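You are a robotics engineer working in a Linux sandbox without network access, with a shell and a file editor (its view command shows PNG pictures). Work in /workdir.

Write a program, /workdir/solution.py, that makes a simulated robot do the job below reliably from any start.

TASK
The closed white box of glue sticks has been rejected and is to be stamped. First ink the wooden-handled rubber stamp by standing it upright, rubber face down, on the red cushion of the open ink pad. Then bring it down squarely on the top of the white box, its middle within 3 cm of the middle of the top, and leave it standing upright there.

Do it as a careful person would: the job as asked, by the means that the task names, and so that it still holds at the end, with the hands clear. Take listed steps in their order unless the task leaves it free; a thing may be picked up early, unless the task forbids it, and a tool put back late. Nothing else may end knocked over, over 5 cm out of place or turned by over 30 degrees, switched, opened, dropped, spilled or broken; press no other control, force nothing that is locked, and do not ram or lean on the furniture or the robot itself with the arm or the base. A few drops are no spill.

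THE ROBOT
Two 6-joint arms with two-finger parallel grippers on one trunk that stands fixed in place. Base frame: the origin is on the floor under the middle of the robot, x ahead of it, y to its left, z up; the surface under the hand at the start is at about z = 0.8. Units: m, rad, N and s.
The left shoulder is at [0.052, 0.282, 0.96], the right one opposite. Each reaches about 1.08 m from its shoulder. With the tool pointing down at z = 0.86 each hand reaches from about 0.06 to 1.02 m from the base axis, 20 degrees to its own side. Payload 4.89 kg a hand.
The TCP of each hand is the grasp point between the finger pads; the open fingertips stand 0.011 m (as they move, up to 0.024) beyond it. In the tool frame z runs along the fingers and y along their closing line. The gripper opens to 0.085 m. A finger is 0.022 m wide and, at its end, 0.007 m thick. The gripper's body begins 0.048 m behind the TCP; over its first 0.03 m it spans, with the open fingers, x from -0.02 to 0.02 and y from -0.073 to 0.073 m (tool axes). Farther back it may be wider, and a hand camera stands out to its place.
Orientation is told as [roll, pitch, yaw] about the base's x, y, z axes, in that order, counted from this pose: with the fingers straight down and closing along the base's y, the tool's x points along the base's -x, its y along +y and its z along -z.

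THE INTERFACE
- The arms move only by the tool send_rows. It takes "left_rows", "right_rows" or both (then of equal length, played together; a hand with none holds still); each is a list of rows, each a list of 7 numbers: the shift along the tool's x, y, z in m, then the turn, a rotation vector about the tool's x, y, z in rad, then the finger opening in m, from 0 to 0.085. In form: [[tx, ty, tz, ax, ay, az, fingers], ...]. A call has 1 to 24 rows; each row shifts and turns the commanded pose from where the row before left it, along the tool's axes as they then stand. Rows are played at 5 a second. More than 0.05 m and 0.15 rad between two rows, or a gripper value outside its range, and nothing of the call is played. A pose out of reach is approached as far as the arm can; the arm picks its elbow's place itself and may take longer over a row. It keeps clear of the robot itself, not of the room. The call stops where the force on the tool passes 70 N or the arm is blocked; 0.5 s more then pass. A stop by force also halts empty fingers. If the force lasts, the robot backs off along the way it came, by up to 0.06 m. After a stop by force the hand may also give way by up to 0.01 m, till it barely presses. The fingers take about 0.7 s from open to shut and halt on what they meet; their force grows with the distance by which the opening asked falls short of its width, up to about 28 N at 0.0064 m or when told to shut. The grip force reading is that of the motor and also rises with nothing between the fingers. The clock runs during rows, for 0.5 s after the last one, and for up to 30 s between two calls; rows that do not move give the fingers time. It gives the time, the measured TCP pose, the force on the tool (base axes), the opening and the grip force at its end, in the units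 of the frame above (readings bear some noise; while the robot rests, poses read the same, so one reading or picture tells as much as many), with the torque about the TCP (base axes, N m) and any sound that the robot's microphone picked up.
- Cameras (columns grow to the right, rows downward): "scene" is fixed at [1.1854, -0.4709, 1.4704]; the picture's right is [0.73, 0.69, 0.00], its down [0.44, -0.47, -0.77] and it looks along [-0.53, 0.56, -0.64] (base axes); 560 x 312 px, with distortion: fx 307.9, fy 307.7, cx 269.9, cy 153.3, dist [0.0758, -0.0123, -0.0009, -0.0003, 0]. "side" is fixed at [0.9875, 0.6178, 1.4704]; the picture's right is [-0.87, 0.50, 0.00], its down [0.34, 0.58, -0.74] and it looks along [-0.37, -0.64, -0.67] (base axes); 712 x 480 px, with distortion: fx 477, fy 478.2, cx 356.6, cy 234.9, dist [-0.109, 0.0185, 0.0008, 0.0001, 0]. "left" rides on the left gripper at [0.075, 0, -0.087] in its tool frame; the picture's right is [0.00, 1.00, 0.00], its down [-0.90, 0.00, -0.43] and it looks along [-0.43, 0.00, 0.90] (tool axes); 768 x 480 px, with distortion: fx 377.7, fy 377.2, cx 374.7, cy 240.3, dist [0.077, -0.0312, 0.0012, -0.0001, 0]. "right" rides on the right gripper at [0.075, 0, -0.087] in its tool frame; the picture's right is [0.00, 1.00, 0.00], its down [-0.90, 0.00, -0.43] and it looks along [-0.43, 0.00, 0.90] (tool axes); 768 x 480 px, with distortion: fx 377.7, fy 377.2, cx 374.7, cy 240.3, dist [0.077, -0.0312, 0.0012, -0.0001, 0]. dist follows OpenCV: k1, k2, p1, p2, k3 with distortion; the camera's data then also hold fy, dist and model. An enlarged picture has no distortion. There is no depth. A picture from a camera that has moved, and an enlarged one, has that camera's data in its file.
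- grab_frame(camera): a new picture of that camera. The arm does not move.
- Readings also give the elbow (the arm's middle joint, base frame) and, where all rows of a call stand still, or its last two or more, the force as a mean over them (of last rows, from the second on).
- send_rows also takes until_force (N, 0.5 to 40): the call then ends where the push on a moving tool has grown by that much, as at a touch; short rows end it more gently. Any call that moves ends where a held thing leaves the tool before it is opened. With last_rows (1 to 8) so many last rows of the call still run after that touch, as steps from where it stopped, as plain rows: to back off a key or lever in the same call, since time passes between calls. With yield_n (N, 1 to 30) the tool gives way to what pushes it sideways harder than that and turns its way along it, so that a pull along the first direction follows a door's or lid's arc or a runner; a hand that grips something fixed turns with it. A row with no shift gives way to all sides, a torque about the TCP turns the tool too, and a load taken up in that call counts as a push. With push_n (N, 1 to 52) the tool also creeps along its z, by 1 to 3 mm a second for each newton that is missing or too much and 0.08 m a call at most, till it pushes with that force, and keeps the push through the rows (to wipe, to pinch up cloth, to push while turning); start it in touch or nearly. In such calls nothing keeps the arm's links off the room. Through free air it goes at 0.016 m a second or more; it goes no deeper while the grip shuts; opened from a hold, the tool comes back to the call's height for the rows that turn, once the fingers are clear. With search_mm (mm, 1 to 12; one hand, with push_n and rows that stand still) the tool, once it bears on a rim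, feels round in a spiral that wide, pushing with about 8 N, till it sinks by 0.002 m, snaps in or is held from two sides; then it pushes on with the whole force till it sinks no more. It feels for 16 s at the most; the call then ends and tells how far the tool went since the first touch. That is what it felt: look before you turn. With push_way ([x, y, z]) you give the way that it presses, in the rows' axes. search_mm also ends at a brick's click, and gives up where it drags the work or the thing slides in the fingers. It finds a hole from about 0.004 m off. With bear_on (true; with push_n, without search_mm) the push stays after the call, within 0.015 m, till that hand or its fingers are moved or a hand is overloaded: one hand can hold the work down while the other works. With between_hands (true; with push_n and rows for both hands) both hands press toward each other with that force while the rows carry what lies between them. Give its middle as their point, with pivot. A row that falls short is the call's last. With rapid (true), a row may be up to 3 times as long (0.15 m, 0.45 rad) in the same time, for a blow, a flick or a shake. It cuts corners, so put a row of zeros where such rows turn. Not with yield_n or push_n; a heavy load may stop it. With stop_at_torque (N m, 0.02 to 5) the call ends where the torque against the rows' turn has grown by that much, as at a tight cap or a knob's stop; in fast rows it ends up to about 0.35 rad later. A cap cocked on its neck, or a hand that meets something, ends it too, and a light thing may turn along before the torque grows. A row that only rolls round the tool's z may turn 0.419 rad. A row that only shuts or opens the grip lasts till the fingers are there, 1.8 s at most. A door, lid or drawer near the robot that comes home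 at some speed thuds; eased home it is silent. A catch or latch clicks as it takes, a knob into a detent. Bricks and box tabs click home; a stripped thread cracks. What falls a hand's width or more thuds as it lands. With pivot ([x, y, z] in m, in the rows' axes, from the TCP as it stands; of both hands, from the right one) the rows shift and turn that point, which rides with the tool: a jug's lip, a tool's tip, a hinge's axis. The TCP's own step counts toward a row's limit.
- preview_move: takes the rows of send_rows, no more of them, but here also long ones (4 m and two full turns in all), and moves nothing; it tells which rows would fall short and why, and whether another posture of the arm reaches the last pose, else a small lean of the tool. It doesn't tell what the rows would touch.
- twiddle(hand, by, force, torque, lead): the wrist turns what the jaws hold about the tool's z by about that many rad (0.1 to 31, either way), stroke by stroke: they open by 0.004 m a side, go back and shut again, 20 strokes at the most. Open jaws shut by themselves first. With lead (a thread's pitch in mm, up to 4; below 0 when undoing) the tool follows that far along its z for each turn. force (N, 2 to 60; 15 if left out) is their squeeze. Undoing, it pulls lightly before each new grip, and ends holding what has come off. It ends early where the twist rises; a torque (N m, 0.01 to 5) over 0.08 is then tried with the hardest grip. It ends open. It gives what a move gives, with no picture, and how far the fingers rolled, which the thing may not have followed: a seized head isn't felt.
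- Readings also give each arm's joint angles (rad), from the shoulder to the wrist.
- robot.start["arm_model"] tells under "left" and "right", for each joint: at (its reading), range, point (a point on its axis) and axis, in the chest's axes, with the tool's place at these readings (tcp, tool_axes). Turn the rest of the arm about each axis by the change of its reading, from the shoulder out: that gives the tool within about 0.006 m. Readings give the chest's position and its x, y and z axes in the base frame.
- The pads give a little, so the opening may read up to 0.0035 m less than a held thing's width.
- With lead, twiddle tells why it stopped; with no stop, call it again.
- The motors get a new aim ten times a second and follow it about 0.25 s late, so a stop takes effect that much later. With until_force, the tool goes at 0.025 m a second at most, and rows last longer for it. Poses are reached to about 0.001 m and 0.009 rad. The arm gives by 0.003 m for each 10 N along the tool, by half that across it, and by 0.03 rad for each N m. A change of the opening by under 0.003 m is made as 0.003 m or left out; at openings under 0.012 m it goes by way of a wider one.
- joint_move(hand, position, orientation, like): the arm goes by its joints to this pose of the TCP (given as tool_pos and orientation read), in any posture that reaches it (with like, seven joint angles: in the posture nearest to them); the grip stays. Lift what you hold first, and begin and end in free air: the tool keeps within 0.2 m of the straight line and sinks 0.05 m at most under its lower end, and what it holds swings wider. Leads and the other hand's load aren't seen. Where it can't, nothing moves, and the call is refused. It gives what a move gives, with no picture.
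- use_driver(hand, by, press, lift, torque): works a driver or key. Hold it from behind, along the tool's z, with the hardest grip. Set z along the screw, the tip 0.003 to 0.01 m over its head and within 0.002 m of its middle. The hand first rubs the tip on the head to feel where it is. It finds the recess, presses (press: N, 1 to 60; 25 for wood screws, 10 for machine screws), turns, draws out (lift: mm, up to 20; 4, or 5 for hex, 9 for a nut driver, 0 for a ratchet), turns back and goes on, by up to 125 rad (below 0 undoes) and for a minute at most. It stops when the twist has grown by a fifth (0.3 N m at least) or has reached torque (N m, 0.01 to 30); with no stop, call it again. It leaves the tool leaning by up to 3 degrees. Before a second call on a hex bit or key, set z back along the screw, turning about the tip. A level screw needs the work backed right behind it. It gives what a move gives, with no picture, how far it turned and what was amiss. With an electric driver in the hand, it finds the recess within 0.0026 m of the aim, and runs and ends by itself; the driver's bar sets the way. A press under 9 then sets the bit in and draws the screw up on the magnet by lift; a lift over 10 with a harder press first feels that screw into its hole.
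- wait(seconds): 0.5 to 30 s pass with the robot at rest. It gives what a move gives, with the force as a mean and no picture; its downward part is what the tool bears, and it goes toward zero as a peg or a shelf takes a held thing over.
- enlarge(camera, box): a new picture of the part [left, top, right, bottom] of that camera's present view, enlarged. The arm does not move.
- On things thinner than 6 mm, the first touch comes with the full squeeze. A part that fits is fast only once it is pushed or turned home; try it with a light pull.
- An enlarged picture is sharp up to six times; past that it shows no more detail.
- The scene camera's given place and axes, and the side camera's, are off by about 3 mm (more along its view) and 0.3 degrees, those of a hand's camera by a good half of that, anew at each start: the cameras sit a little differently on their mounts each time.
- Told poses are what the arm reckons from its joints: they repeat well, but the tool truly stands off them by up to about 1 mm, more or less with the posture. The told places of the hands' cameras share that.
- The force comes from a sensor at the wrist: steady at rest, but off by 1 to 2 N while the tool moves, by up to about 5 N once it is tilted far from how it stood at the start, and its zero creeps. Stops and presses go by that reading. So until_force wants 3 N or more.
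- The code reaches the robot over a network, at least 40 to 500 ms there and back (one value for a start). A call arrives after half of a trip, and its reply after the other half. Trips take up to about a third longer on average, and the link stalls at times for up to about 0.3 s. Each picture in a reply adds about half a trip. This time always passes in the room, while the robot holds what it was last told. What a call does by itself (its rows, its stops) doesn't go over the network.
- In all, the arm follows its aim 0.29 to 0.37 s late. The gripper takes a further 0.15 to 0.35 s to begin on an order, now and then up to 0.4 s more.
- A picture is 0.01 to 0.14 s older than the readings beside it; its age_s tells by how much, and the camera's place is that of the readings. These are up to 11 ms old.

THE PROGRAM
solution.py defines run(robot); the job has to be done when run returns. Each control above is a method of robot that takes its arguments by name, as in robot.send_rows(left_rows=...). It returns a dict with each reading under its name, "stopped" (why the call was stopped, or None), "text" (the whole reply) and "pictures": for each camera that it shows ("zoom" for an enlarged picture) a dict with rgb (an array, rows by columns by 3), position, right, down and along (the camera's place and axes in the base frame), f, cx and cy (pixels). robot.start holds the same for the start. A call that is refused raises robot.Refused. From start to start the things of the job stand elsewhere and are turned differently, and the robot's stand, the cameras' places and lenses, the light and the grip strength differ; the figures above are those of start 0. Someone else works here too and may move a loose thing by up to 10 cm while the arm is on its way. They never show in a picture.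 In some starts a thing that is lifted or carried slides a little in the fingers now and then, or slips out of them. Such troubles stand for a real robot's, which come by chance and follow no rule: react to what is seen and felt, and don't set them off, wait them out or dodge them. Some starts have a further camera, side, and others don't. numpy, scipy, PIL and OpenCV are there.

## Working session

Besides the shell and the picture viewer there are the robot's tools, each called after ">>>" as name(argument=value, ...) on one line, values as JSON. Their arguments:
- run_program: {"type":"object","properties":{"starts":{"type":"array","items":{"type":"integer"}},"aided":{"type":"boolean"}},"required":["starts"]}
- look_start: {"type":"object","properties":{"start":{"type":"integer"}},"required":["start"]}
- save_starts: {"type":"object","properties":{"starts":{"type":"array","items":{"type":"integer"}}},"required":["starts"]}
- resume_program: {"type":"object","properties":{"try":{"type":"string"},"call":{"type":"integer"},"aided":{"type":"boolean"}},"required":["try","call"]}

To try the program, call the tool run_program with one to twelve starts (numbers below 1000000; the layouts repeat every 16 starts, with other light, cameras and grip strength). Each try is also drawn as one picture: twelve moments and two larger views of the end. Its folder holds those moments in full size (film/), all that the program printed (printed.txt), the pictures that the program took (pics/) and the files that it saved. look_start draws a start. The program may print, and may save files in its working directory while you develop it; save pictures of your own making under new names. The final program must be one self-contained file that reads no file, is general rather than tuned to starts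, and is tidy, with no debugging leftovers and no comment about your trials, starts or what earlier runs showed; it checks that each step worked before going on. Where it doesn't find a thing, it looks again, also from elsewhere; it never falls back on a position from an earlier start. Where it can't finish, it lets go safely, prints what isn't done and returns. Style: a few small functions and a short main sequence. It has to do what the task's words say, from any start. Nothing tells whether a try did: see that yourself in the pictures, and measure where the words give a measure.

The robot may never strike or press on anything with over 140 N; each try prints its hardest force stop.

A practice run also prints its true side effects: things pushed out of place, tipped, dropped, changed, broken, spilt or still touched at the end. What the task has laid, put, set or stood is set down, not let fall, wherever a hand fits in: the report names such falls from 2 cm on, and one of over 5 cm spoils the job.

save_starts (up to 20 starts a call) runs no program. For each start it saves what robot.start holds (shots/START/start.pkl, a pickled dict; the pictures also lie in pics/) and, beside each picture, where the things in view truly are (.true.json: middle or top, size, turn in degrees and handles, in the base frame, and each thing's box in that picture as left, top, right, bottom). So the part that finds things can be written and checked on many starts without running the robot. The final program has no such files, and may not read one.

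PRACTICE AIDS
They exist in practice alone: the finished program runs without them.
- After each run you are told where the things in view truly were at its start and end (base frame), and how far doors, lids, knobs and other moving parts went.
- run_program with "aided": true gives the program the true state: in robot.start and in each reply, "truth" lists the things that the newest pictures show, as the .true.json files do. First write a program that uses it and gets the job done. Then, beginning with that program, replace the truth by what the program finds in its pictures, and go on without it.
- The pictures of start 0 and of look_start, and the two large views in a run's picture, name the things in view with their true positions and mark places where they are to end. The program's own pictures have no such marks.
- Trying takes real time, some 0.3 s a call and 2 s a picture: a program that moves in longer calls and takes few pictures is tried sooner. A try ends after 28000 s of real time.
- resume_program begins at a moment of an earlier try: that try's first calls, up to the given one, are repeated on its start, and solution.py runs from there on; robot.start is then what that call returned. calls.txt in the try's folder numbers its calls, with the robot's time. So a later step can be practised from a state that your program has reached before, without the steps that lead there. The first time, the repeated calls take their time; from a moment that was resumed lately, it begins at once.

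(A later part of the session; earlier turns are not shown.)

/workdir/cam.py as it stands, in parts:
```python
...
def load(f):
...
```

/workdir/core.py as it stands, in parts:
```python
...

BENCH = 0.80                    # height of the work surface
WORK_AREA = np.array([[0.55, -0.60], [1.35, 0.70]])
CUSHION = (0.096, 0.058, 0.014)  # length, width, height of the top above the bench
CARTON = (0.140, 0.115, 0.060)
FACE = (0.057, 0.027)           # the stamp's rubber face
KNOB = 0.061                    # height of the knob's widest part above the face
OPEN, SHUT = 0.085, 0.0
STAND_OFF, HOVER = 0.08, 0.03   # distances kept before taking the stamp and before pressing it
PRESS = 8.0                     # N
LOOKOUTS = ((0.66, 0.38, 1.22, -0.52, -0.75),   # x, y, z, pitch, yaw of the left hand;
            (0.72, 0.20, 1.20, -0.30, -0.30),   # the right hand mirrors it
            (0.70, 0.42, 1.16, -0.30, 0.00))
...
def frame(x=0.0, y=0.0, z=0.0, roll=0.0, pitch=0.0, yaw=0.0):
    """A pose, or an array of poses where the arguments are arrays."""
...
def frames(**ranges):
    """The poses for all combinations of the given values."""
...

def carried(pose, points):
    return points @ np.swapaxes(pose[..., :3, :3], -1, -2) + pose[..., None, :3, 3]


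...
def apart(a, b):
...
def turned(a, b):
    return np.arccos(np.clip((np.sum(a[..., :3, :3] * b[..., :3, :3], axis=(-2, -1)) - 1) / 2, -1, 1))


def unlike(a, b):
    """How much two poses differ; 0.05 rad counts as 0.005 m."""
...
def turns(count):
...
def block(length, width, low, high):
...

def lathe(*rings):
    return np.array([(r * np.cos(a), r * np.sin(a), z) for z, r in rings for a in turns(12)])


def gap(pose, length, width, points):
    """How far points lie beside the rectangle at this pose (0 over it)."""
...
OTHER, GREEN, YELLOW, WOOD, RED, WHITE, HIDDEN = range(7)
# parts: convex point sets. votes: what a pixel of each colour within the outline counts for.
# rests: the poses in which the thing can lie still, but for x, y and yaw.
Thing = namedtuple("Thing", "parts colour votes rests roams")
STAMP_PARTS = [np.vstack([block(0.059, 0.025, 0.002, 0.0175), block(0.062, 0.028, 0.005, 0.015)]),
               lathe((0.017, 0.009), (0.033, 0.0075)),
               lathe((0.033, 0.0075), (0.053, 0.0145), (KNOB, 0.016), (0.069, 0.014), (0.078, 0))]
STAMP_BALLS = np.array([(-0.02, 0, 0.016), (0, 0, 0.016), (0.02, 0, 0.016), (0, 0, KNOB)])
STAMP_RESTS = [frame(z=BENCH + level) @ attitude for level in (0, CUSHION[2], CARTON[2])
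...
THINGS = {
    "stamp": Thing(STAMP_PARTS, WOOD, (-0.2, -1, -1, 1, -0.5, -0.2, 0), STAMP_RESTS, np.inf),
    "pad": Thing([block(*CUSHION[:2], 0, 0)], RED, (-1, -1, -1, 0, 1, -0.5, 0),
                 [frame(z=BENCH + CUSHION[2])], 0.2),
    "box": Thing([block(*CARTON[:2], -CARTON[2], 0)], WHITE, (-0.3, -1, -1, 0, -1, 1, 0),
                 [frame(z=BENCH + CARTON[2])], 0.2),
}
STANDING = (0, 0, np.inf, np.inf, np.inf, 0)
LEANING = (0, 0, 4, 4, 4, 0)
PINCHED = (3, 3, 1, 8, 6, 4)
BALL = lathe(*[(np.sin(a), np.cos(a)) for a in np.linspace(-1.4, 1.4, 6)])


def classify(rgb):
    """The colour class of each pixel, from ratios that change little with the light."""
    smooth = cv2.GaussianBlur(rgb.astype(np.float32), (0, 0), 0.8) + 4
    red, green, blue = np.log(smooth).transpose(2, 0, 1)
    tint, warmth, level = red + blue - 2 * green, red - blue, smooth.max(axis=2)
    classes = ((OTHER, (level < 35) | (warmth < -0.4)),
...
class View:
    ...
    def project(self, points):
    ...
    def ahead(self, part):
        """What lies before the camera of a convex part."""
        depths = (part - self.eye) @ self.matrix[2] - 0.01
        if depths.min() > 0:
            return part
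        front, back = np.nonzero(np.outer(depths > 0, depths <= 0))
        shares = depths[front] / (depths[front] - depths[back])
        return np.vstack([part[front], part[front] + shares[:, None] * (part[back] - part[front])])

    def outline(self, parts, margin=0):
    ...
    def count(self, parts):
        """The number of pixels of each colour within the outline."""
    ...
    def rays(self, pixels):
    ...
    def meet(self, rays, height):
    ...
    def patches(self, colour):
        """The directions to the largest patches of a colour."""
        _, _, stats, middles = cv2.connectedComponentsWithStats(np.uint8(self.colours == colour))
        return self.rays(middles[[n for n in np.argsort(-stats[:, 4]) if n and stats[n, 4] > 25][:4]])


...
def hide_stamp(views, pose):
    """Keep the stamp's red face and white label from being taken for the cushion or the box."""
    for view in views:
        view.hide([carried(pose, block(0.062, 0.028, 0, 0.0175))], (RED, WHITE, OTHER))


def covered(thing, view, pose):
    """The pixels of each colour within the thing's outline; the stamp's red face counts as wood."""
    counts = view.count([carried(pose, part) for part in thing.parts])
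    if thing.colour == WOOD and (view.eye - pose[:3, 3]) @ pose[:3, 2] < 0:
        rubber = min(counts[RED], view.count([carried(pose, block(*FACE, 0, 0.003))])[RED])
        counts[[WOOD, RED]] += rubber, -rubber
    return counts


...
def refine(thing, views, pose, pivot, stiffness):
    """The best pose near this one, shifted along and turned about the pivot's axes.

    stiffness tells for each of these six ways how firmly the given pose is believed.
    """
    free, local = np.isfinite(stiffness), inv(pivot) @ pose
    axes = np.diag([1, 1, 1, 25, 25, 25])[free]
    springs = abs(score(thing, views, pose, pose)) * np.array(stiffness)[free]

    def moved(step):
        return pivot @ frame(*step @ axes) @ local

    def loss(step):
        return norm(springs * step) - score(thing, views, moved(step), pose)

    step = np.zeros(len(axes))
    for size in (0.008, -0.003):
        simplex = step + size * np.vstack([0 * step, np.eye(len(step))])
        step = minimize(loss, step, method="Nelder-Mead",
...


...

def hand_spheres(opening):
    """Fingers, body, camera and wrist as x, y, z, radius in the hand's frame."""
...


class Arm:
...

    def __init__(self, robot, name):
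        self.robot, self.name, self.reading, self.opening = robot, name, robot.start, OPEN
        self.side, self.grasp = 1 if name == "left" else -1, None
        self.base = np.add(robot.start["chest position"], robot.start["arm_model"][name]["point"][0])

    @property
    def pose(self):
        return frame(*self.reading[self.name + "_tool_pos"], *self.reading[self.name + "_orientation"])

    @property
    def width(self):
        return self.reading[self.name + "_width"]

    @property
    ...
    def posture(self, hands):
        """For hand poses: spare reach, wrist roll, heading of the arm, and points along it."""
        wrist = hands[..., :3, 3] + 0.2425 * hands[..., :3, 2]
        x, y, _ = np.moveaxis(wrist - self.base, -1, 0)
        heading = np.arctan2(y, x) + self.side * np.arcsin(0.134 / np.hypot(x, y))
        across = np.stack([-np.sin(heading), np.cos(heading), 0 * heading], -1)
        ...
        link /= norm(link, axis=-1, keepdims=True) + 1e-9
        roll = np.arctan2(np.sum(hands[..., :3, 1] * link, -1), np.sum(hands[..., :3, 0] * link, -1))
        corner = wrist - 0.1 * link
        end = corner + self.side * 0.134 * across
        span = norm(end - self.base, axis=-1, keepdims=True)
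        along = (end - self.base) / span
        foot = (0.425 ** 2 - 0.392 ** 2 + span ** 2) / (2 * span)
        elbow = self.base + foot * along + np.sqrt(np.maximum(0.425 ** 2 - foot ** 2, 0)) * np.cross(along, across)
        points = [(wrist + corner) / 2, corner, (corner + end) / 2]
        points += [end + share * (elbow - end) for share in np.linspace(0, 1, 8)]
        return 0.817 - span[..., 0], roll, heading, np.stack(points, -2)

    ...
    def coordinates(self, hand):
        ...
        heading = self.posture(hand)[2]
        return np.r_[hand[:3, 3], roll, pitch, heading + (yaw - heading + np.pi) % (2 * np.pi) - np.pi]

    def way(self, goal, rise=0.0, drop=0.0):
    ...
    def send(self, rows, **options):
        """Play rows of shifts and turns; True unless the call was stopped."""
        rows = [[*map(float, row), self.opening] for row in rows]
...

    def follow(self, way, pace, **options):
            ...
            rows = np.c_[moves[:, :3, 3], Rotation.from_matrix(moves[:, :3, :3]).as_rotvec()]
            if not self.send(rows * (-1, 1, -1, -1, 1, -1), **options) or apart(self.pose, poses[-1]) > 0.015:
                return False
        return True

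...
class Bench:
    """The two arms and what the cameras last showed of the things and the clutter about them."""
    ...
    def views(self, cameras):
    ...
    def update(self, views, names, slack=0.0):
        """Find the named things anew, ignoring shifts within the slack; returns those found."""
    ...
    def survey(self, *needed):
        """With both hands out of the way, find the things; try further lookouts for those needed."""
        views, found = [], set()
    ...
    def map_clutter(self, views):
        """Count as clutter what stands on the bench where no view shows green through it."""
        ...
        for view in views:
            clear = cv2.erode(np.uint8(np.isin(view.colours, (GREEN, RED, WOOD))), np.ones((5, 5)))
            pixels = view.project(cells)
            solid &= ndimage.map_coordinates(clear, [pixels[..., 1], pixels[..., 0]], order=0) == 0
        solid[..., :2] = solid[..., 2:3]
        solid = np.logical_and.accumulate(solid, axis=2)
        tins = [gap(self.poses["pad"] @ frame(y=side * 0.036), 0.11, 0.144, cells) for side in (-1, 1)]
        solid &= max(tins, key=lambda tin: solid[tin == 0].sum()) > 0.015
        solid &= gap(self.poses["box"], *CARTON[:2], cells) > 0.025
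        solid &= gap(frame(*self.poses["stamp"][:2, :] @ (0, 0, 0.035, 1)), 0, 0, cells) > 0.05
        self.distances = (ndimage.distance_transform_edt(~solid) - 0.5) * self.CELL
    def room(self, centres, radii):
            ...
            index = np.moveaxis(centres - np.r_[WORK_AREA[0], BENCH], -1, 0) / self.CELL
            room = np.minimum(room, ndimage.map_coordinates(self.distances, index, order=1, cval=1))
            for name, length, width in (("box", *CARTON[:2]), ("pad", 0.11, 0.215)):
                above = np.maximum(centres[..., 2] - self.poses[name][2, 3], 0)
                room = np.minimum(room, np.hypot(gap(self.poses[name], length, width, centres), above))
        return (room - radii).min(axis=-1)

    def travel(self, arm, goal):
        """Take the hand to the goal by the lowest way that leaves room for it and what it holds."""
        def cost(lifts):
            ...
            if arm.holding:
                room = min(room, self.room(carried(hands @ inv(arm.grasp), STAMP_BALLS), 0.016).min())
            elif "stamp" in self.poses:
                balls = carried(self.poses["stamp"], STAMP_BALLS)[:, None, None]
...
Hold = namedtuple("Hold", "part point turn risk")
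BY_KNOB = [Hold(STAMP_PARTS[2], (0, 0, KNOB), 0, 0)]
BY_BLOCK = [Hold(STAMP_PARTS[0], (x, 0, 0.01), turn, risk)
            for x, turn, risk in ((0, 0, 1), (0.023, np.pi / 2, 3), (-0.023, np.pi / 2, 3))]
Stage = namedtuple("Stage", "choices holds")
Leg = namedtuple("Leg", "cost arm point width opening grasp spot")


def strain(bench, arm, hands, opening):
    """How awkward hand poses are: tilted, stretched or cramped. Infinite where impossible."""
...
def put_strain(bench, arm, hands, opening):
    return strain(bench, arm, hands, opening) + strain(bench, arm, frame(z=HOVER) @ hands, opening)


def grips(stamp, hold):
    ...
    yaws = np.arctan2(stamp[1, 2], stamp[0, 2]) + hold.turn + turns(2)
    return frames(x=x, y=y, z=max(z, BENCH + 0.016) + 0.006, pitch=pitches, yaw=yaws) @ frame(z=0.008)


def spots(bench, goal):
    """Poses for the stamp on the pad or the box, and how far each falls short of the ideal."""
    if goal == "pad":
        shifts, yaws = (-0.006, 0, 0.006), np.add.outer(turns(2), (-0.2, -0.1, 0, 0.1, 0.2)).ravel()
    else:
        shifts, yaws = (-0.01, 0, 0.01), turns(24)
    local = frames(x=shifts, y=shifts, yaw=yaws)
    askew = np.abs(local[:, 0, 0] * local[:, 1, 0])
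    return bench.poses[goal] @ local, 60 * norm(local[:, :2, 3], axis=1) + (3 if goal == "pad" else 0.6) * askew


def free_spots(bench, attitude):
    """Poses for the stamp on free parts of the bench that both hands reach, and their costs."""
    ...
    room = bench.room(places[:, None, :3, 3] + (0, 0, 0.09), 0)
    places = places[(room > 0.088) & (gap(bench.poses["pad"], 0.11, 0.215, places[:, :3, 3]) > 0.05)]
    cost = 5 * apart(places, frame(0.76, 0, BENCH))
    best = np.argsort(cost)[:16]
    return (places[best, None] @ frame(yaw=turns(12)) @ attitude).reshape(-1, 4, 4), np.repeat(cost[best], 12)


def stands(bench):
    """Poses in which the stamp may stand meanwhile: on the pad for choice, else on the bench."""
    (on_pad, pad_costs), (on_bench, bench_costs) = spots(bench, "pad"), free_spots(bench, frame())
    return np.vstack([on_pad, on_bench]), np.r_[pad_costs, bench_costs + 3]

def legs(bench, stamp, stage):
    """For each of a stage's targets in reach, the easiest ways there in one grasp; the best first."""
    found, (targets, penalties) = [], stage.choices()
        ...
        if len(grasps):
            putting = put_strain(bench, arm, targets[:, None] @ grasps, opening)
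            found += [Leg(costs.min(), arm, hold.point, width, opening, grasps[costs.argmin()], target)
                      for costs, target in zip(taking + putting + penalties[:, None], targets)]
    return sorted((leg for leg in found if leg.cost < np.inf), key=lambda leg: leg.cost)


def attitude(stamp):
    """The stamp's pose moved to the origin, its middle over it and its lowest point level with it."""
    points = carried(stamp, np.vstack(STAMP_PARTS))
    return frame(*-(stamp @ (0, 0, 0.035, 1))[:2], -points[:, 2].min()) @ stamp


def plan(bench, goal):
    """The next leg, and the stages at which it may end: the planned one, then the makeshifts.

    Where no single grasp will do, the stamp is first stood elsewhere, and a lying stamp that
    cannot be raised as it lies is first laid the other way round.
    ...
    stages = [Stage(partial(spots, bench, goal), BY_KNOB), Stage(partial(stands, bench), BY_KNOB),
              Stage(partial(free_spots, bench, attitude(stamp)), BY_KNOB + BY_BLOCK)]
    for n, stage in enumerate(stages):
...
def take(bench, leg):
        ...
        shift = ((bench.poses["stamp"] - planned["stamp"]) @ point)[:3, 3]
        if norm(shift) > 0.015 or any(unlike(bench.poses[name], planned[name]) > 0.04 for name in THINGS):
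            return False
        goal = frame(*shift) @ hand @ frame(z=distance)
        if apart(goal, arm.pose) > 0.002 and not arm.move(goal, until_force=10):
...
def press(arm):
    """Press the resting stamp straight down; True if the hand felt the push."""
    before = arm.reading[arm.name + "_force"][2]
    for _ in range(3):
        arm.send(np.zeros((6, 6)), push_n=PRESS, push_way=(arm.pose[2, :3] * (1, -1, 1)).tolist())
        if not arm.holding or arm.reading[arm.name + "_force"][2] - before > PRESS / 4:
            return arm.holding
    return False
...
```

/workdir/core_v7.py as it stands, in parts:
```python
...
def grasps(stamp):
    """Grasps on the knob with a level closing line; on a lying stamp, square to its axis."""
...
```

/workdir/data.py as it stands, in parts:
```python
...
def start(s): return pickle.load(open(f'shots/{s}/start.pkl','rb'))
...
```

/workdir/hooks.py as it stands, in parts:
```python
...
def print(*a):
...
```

View /workdir/runs/013_start3208/film.png

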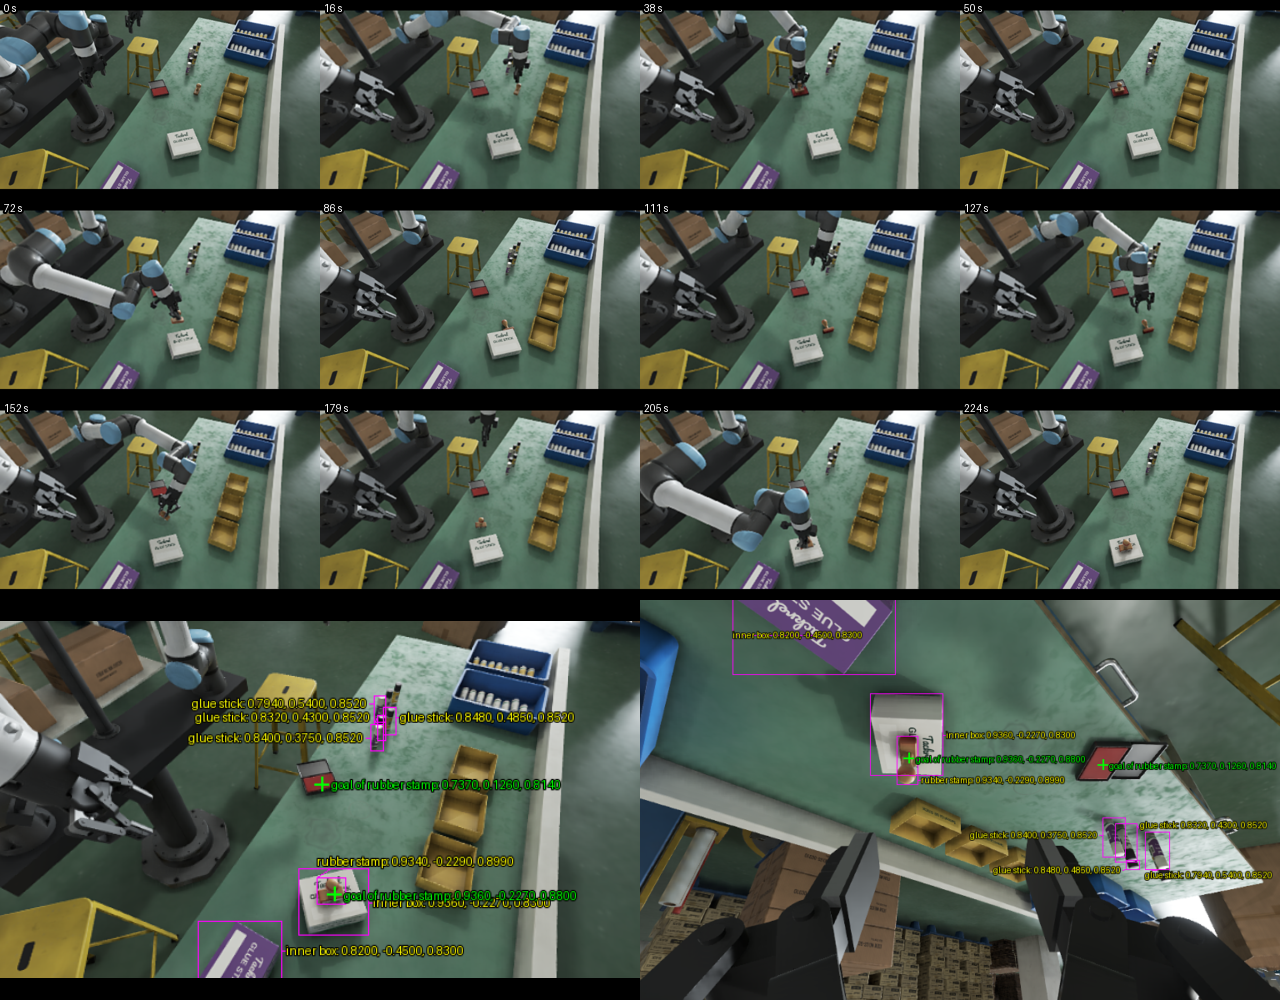

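```bash
cd /workdir && cat > tidy.py <<'EOF'
s=open('core_v12.py').read()
def rep(a,b,n=1):
    global s
    assert s.count(a)==n,(a,s.count(a))
    s=s.replace(a,b)
rep('''BENCH = 0.80                    # height of the work surface
WORK_AREA = np.array([[0.55, -0.60], [1.35, 0.70]])
CUSHION = (0.096, 0.058, 0.014)  # length, width, height of the top above the bench
CARTON = (0.140, 0.115, 0.060)
FACE = (0.057, 0.027)           # the stamp's rubber face
KNOB = 0.061                    # height of the knob's widest part above the face
OPEN, SHUT = 0.085, 0.0
STAND_OFF, HOVER = 0.08, 0.03   # distances kept before taking the stamp and before pressing it
PRESS = 8.0                     # N
''','''BENCH = 0.80                        # height of the work surface
WORK_AREA = np.array([[0.55, -0.60], [1.35, 0.70]])
CUSHION = (0.096, 0.058, 0.014)     # length, width, height of the top above the bench
CARTON = (0.140, 0.115, 0.060)      # the white box, likewise
TIN = (0.11, 0.215)                 # the room that the ink pad takes, with its lid on either side
FACE = (0.057, 0.027)               # the stamp's rubber face
KNOB = 0.061                        # height of the knob's widest part above the face
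OPEN, SHUT = 0.085, 0.0
STAND_OFF, HOVER = 0.08, 0.03       # distances kept before taking the stamp and before pressing it
PRESS = 8.0                         # N
''')
rep('''def carried(pose, points):
''','''def carried(pose, points):
    """Points given in a pose's frame, in the base frame."""
''')
rep('''    return np.arccos(np.clip((np.sum(a[..., :3, :3] * b[..., :3, :3], axis=(-2, -1)) - 1) / 2, -1, 1))
''','''    trace = np.sum(a[..., :3, :3] * b[..., :3, :3], axis=(-2, -1))
    return np.arccos(np.clip((trace - 1) / 2, -1, 1))
''')
rep('''def lathe(*rings):
''','''def lathe(*rings):
    """Points on rings about the z axis, each given as height and radius."""
''')
rep('''# rests: the poses in which the thing can lie still, but for x, y and yaw.
''','''# rests: the poses in which the thing can lie still, but for x, y and yaw. roams: how far from
# its last place it is still taken for the same thing.
''')
rep('''STAMP_PARTS = [np.vstack([block(0.059, 0.025, 0.002, 0.0175), block(0.062, 0.028, 0.005, 0.015)]),
               lathe((0.017, 0.009), (0.033, 0.0075)),
               lathe((0.033, 0.0075), (0.053, 0.0145), (KNOB, 0.016), (0.069, 0.014), (0.078, 0))]
''','''MOUNT = np.vstack([block(0.059, 0.025, 0.002, 0.0175), block(0.062, 0.028, 0.005, 0.015)])
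NECK = lathe((0.017, 0.009), (0.033, 0.0075))
HANDLE = lathe((0.033, 0.0075), (0.053, 0.0145), (KNOB, 0.016), (0.069, 0.014), (0.078, 0))
STAMP_PARTS = [MOUNT, NECK, HANDLE]
STAMP_MIDDLE = (0, 0, 0.035, 1)
''')
rep('''}
STANDING = (0, 0, np.inf, np.inf, np.inf, 0)
LEANING = (0, 0, 4, 4, 4, 0)
PINCHED = (3, 3, 1, 8, 6, 4)
BALL = lathe(*[(np.sin(a), np.cos(a)) for a in np.linspace(-1.4, 1.4, 6)])
''','''}
BALL = lathe(*[(np.sin(a), np.cos(a)) for a in np.linspace(-1.4, 1.4, 6)])

# How firmly a pose is believed along x, y, z and about x, y, z when it is fitted to pictures.
STANDING = (0, 0, np.inf, np.inf, np.inf, 0)
LEANING = (0, 0, 4, 4, 4, 0)
PINCHED = (3, 3, 1, 8, 6, 4)
''')
rep('''        return np.vstack([part[front], part[front] + shares[:, None] * (part[back] - part[front])])
''','''        return np.vstack([part[front], part[front] + shares[:, None] * (part[back] - part[front])])
''')
rep('''        return self.rays(middles[[n for n in np.argsort(-stats[:, 4]) if n and stats[n, 4] > 25][:4]])
''','''        areas = stats[:, cv2.CC_STAT_AREA]
        return self.rays(middles[[n for n in np.argsort(-areas) if n and areas[n] > 25][:4]])
''')
rep('''    """The pixels of each colour within the thing's outline; the stamp's red face counts as wood."""''',
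    '''    """The pixels of each colour in the thing's outline; the stamp's red face counts as wood."""''')
rep('''    """The best pose near this one, shifted along and turned about the pivot's axes.

    stiffness tells for each of these six ways how firmly the given pose is believed.
    """
''','''    """The best pose near this one, shifted along and turned about the pivot's axes."""
''')
rep('''    for view in views:
        for ray in view.patches(thing.colour):
            for rest in thing.rests:
                height = carried(rest, np.vstack([p.mean(axis=0) for p in thing.parts]))[:, 2].mean()
                x, y, _ = view.meet(ray, height)
                yield from frame(x, y, yaw=turns(12)) @ rest
''','''    middles = np.array([part.mean(axis=0) for part in thing.parts])
    for view in views:
        for ray, rest in product(view.patches(thing.colour), thing.rests):
            x, y, _ = view.meet(ray, carried(rest, middles)[:, 2].mean())
            yield from frame(x, y, yaw=turns(12)) @ rest
''')
rep('''def hand_spheres(opening):''','''UPPER_ARM, FOREARM, OFFSET, WRIST, HAND = 0.425, 0.392, 0.134, 0.1, 0.2425     # link lengths


def hand_spheres(opening):''')
rep('''        self.robot, self.name, self.reading, self.opening = robot, name, robot.start, OPEN
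        self.side, self.grasp = 1 if name == "left" else -1, None
        self.base = np.add(robot.start["chest position"], robot.start["arm_model"][name]["point"][0])
''','''        self.robot, self.name, self.side = robot, name, 1 if name == "left" else -1
        self.reading, self.opening, self.grasp = robot.start, OPEN, None
        shoulder = robot.start["arm_model"][name]["point"][0]
        self.base = np.add(robot.start["chest position"], shoulder)
''')
rep('''        return frame(*self.reading[self.name + "_tool_pos"], *self.reading[self.name + "_orientation"])
''','''        return frame(*self.read("tool_pos"), *self.read("orientation"))
''')
rep('''    @property
    def pose(self):''','''    def read(self, what):
        return self.reading[f"{self.name}_{what}"]

    @property
    def pose(self):''')
rep('''        return self.reading[self.name + "_width"]''','''        return self.read("width")''')
rep('hands[..., :3, 3] + 0.2425 * hands','hands[..., :3, 3] + HAND * hands')
rep('np.arcsin(0.134 / np.hypot(x, y))','np.arcsin(OFFSET / np.hypot(x, y))')
rep('''        roll = np.arctan2(np.sum(hands[..., :3, 1] * link, -1), np.sum(hands[..., :3, 0] * link, -1))
        corner = wrist - 0.1 * link
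        end = corner + self.side * 0.134 * across
''','''        roll = np.arctan2(*[np.sum(hands[..., :3, axis] * link, -1) for axis in (1, 0)])
        corner = wrist - WRIST * link
        end = corner + self.side * OFFSET * across
''')
rep('''        foot = (0.425 ** 2 - 0.392 ** 2 + span ** 2) / (2 * span)
        elbow = self.base + foot * along + np.sqrt(np.maximum(0.425 ** 2 - foot ** 2, 0)) * np.cross(along, across)
''','''        foot = (UPPER_ARM ** 2 - FOREARM ** 2 + span ** 2) / (2 * span)
        rise = np.sqrt(np.maximum(UPPER_ARM ** 2 - foot ** 2, 0))
        elbow = self.base + foot * along + rise * np.cross(along, across)
''')
rep('return 0.817 - span[..., 0]','return UPPER_ARM + FOREARM - span[..., 0]')
rep('''        return np.r_[hand[:3, 3], roll, pitch, heading + (yaw - heading + np.pi) % (2 * np.pi) - np.pi]
''','''        yaw = heading + (yaw - heading + np.pi) % (2 * np.pi) - np.pi
        return np.r_[hand[:3, 3], roll, pitch, yaw]
''')
rep('''        """Play rows of shifts and turns; True unless the call was stopped."""''',
    '''        """Play rows of shifts and turns in the tool's axes; True unless the call was stopped."""''')
rep('''            if not self.send(rows * (-1, 1, -1, -1, 1, -1), **options) or apart(self.pose, poses[-1]) > 0.015:
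                return False
''','''            through = self.send(rows * np.tile(TOOL_AXES, 2), **options)
            if not through or apart(self.pose, poses[-1]) > 0.015:
                return False
''')
rep('''0.1, 0.2425     # link lengths
''','''0.1, 0.2425     # link lengths
TOOL_AXES = np.array([-1, 1, -1])       # the tool's axes against those of the hand's frame
''')
rep('''        """With both hands out of the way, find the things; try further lookouts for those needed."""''',
    '''        """With the hands out of the way, find the things; look from elsewhere for those needed."""''')
rep('''            pixels = view.project(cells)
            solid &= ndimage.map_coordinates(clear, [pixels[..., 1], pixels[..., 0]], order=0) == 0
''','''            pixels = view.project(cells)
            solid &= ndimage.map_coordinates(clear, [pixels[..., 1], pixels[..., 0]], order=0) == 0
''')
rep('''            clear = cv2.erode(np.uint8(np.isin(view.colours, (GREEN, RED, WOOD))), np.ones((5, 5)))''',
    '''            clear = cv2.erode(np.uint8(np.isin(view.colours, (GREEN, RED, WOOD))), np.ones((5, 5)))''')
rep('''        tins = [gap(self.poses["pad"] @ frame(y=side * 0.036), 0.11, 0.144, cells) for side in (-1, 1)]
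''','''        tins = [gap(tin, 0.11, 0.144, cells) for tin in self.poses["pad"] @ frame(y=(-0.036, 0.036))]
''')
rep('''gap(frame(*self.poses["stamp"][:2, :] @ (0, 0, 0.035, 1)), 0, 0, cells) > 0.05''',
    '''norm(cells[..., :2] - (self.poses["stamp"] @ STAMP_MIDDLE)[:2], axis=-1) > 0.05''')
rep('''            room = np.minimum(room, ndimage.map_coordinates(self.distances, index, order=1, cval=1))
            for name, length, width in (("box", *CARTON[:2]), ("pad", 0.11, 0.215)):
                above = np.maximum(centres[..., 2] - self.poses[name][2, 3], 0)
                room = np.minimum(room, np.hypot(gap(self.poses[name], length, width, centres), above))
''','''            clutter = ndimage.map_coordinates(self.distances, index, order=1, cval=1)
            room = np.minimum(room, clutter)
            for pose, size in ((self.poses["box"], CARTON[:2]), (self.poses["pad"], TIN)):
                above = np.maximum(centres[..., 2] - pose[2, 3], 0)
                room = np.minimum(room, np.hypot(gap(pose, *size, centres), above))
''')
rep('''        """Take the hand to the goal by the lowest way that leaves room for it and what it holds."""''',
    '''        """Take the hand to the goal by the lowest way with room for it and what it holds."""''')
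rep('''                room = min(room, self.room(carried(hands @ inv(arm.grasp), STAMP_BALLS), 0.016).min())
''','''                balls = carried(hands @ inv(arm.grasp), STAMP_BALLS)
                room = min(room, self.room(balls, 0.016).min())
''')
rep('''BY_KNOB = [Hold(STAMP_PARTS[2], (0, 0, KNOB), 0, 0)]
BY_BLOCK = [Hold(STAMP_PARTS[0], (x, 0, 0.01), turn, risk)
            for x, turn, risk in ((0, 0, 1), (0.023, np.pi / 2, 3), (-0.023, np.pi / 2, 3))]
Stage = namedtuple("Stage", "choices holds")
Leg = namedtuple("Leg", "cost arm point width opening grasp spot")
''','''BY_KNOB = [Hold(HANDLE, (0, 0, KNOB), 0, 0)]
BY_MOUNT = [Hold(MOUNT, (x, 0, 0.01), turn, risk)
            for x, turn, risk in ((0, 0, 1), (0.023, np.pi / 2, 3), (-0.023, np.pi / 2, 3))]

# A stage is a set of places for the stamp with the holds that may bring it there; a leg is one
# carry in one grasp.
Stage = namedtuple("Stage", "choices holds")
Leg = namedtuple("Leg", "cost arm point width opening grasp spot")
''')
rep('BY_KNOB + BY_BLOCK','BY_KNOB + BY_MOUNT')
rep('''    return strain(bench, arm, hands, opening) + strain(bench, arm, frame(z=HOVER) @ hands, opening)
''','''    return sum(strain(bench, arm, frame(z=lift) @ hands, opening) for lift in (0, HOVER))
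''')
rep('''    return frames(x=x, y=y, z=max(z, BENCH + 0.016) + 0.006, pitch=pitches, yaw=yaws) @ frame(z=0.008)
''','''    z = max(z, BENCH + 0.016) + 0.006
    return frames(x=x, y=y, z=z, pitch=pitches, yaw=yaws) @ frame(z=0.008)
''')
rep('''        shifts, yaws = (-0.006, 0, 0.006), np.add.outer(turns(2), (-0.2, -0.1, 0, 0.1, 0.2)).ravel()
    else:
        shifts, yaws = (-0.01, 0, 0.01), turns(24)
    local = frames(x=shifts, y=shifts, yaw=yaws)
    askew = np.abs(local[:, 0, 0] * local[:, 1, 0])
    return bench.poses[goal] @ local, 60 * norm(local[:, :2, 3], axis=1) + (3 if goal == "pad" else 0.6) * askew
''','''        shift, yaws, strictness = 0.006, np.add.outer(turns(2), (-0.2, -0.1, 0, 0.1, 0.2)), 3
    else:
        shift, yaws, strictness = 0.01, turns(24), 0.6
    local = frames(x=(-shift, 0, shift), y=(-shift, 0, shift), yaw=yaws.ravel())
    askew = np.abs(local[:, 0, 0] * local[:, 1, 0])
    return bench.poses[goal] @ local, 60 * norm(local[:, :2, 3], axis=1) + strictness * askew
''')
rep('''    places = places[(room > 0.088) & (gap(bench.poses["pad"], 0.11, 0.215, places[:, :3, 3]) > 0.05)]
''','''    places = places[(room > 0.088) & (gap(bench.poses["pad"], *TIN, places[:, :3, 3]) > 0.05)]
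''')
rep('''    return (places[best, None] @ frame(yaw=turns(12)) @ attitude).reshape(-1, 4, 4), np.repeat(cost[best], 12)
''','''    poses = places[best, None] @ frame(yaw=turns(12)) @ attitude
    return poses.reshape(-1, 4, 4), np.repeat(cost[best], 12)
''')
rep('''    (on_pad, pad_costs), (on_bench, bench_costs) = spots(bench, "pad"), free_spots(bench, frame())
''','''    on_pad, pad_costs = spots(bench, "pad")
    on_bench, bench_costs = free_spots(bench, frame())
''')
rep('''    """For each of a stage's targets in reach, the easiest ways there in one grasp; the best first."""''',
    '''    """The easiest legs to those of a stage's places that are in reach; the best first."""''')
rep('''            putting = put_strain(bench, arm, targets[:, None] @ grasps, opening)
            found += [Leg(costs.min(), arm, hold.point, width, opening, grasps[costs.argmin()], target)
                      for costs, target in zip(taking + putting + penalties[:, None], targets)]
''','''            putting = put_strain(bench, arm, targets[:, None] @ grasps, opening)
            for costs, target in zip(taking + putting + penalties[:, None], targets):
                grasp = grasps[costs.argmin()]
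                found.append(Leg(costs.min(), arm, hold.point, width, opening, grasp, target))
''')
rep('''    """The stamp's pose moved to the origin, its middle over it and its lowest point level with it."""
    points = carried(stamp, np.vstack(STAMP_PARTS))
    return frame(*-(stamp @ (0, 0, 0.035, 1))[:2], -points[:, 2].min()) @ stamp
''','''    """The stamp's pose, shifted so that it rests on the origin."""
    lowest = carried(stamp, np.vstack(STAMP_PARTS))[:, 2].min()
    return frame(*-(stamp @ STAMP_MIDDLE)[:2], -lowest) @ stamp
''')
rep('''    """The next leg, and the stages at which it may end: the planned one, then the makeshifts.

''','''    """The next leg, the stages at which it may end (the planned one first), and if it is the last.

''')
rep('''        if norm(shift) > 0.015 or any(unlike(bench.poses[name], planned[name]) > 0.04 for name in THINGS):
            return False
''','''        change = max(unlike(bench.poses[name], planned[name]) for name in THINGS)
        if norm(shift) > 0.015 or change > 0.04:
            return False
''')
rep('''    before = arm.reading[arm.name + "_force"][2]
    for _ in range(3):
        arm.send(np.zeros((6, 6)), push_n=PRESS, push_way=(arm.pose[2, :3] * (1, -1, 1)).tolist())
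        if not arm.holding or arm.reading[arm.name + "_force"][2] - before > PRESS / 4:
''','''    before = arm.read("force")[2]
    for _ in range(3):
        arm.send(np.zeros((6, 6)), push_n=PRESS, push_way=(-arm.pose[2, :3] * TOOL_AXES).tolist())
        if not arm.holding or arm.read("force")[2] - before > PRESS / 4:
''')
open('core.py','w').write(s)
EOF
python tidy.py && awk 'length>100{print FILENAME": "FNR": "length": "$0}' core.py; python -c "import core"; wc -l core.py
```

```text
core.py: 484: 101:         tins = [gap(tin, 0.11, 0.144, cells) for tin in self.poses["pad"] @ frame(y=(-0.036, 0.036))]
769 core.py
```

```bash
cd /workdir && python - <<'EOF'
s=open('core.py').read()
a='''        tins = [gap(tin, 0.11, 0.144, cells) for tin in self.poses["pad"] @ frame(y=(-0.036, 0.036))]
'''
b='''        tins = [gap(self.poses["pad"] @ frame(y=y), 0.11, 0.144, cells) for y in (-0.036, 0.036)]
'''
assert a in s
open('core.py','w').write(s.replace(a,b))
EOF
cat > eq.py <<'EOF'
import pickle,sys,numpy as np,importlib,glob,ast
import core,core_v12
class R:
    def __init__(s,start,log): s.start=start; s.log=log
    def grab_frame(s,camera): return {'pictures':{camera:[e for e in s.log if e['group']==1 and e['cam']==camera][0]['pic']}}
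shots=sorted(glob.glob('shots/*/start.pkl'))
base=pickle.load(open(shots[0],'rb'))
for run in sys.argv[1:]:
    log=pickle.load(open(run+'/log.pkl','rb')); g=[e for e in log if e['group']==1]
    out=[]
    for m in (core,core_v12):
        st=dict(base); st['pictures']={e['cam']:0 for e in g}
        b=m.Bench(R(st,log))
        for a in b.arms: a.reading=g[0]['read'][a.name]
        v=b.views(['left','right']+b.fixed); b.update(v,list(m.THINGS)); b.map_clutter(v)
        leg,_,_=m.plan(b,'pad'); b.poses['stamp']=leg.spot; leg2,_,_=m.plan(b,'box')
        out.append(np.r_[np.array(list(b.poses.values())).ravel(),b.distances.ravel(),leg.cost,leg.grasp.ravel(),leg2.cost,leg2.spot.ravel()])
    print(run,np.abs(out[0]-out[1]).max())
t=ast.parse(open('core.py').read())
names=[n.id for n in ast.walk(t) if isinstance(n,ast.Name) and isinstance(n.ctx,ast.Load)]+[n.attr for n in ast.walk(t) if isinstance(n,ast.Attribute)]
for n in ast.walk(t):
    if isinstance(n,(ast.FunctionDef,ast.ClassDef)) and n.name not in names: print('unused',n.name)
    if isinstance(n,ast.Name) and isinstance(n.ctx,ast.Store) and n.id not in names: print('unused',n.id)
EOF
python eq.py runs/013_start3204 runs/013_start3210 runs/012_start2412 2>&1 | tail; awk 'length>100' core.py | wc -l
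```

```text
unused _
unused _
unused _
unused _
unused _
unused _
unused _
unused _
unused _
unused _
0
```

```bash
cd /workdir && python eq.py runs/013_start3204 runs/013_start3210 runs/012_start2412 2>&1 | grep -v 'unused _$'; cp core.py solution.py; md5sum solution.py; grep -n 'open(\|pickle\|truth\|import ' solution.py
```

```text
runs/013_start3204 0.0
runs/013_start3210 0.0
runs/012_start2412 0.0
unused run
unused __init__
unused __init__
unused __init__
b001c80dc5132d62ac4769b2e582ef77  solution.py
7:from collections import namedtuple
8:from functools import partial
9:from itertools import product
11:import cv2
12:import numpy as np
13:from numpy.linalg import inv, norm
14:from scipy import ndimage
15:from scipy.optimize import minimize
16:from scipy.spatial.transform import Rotation
```

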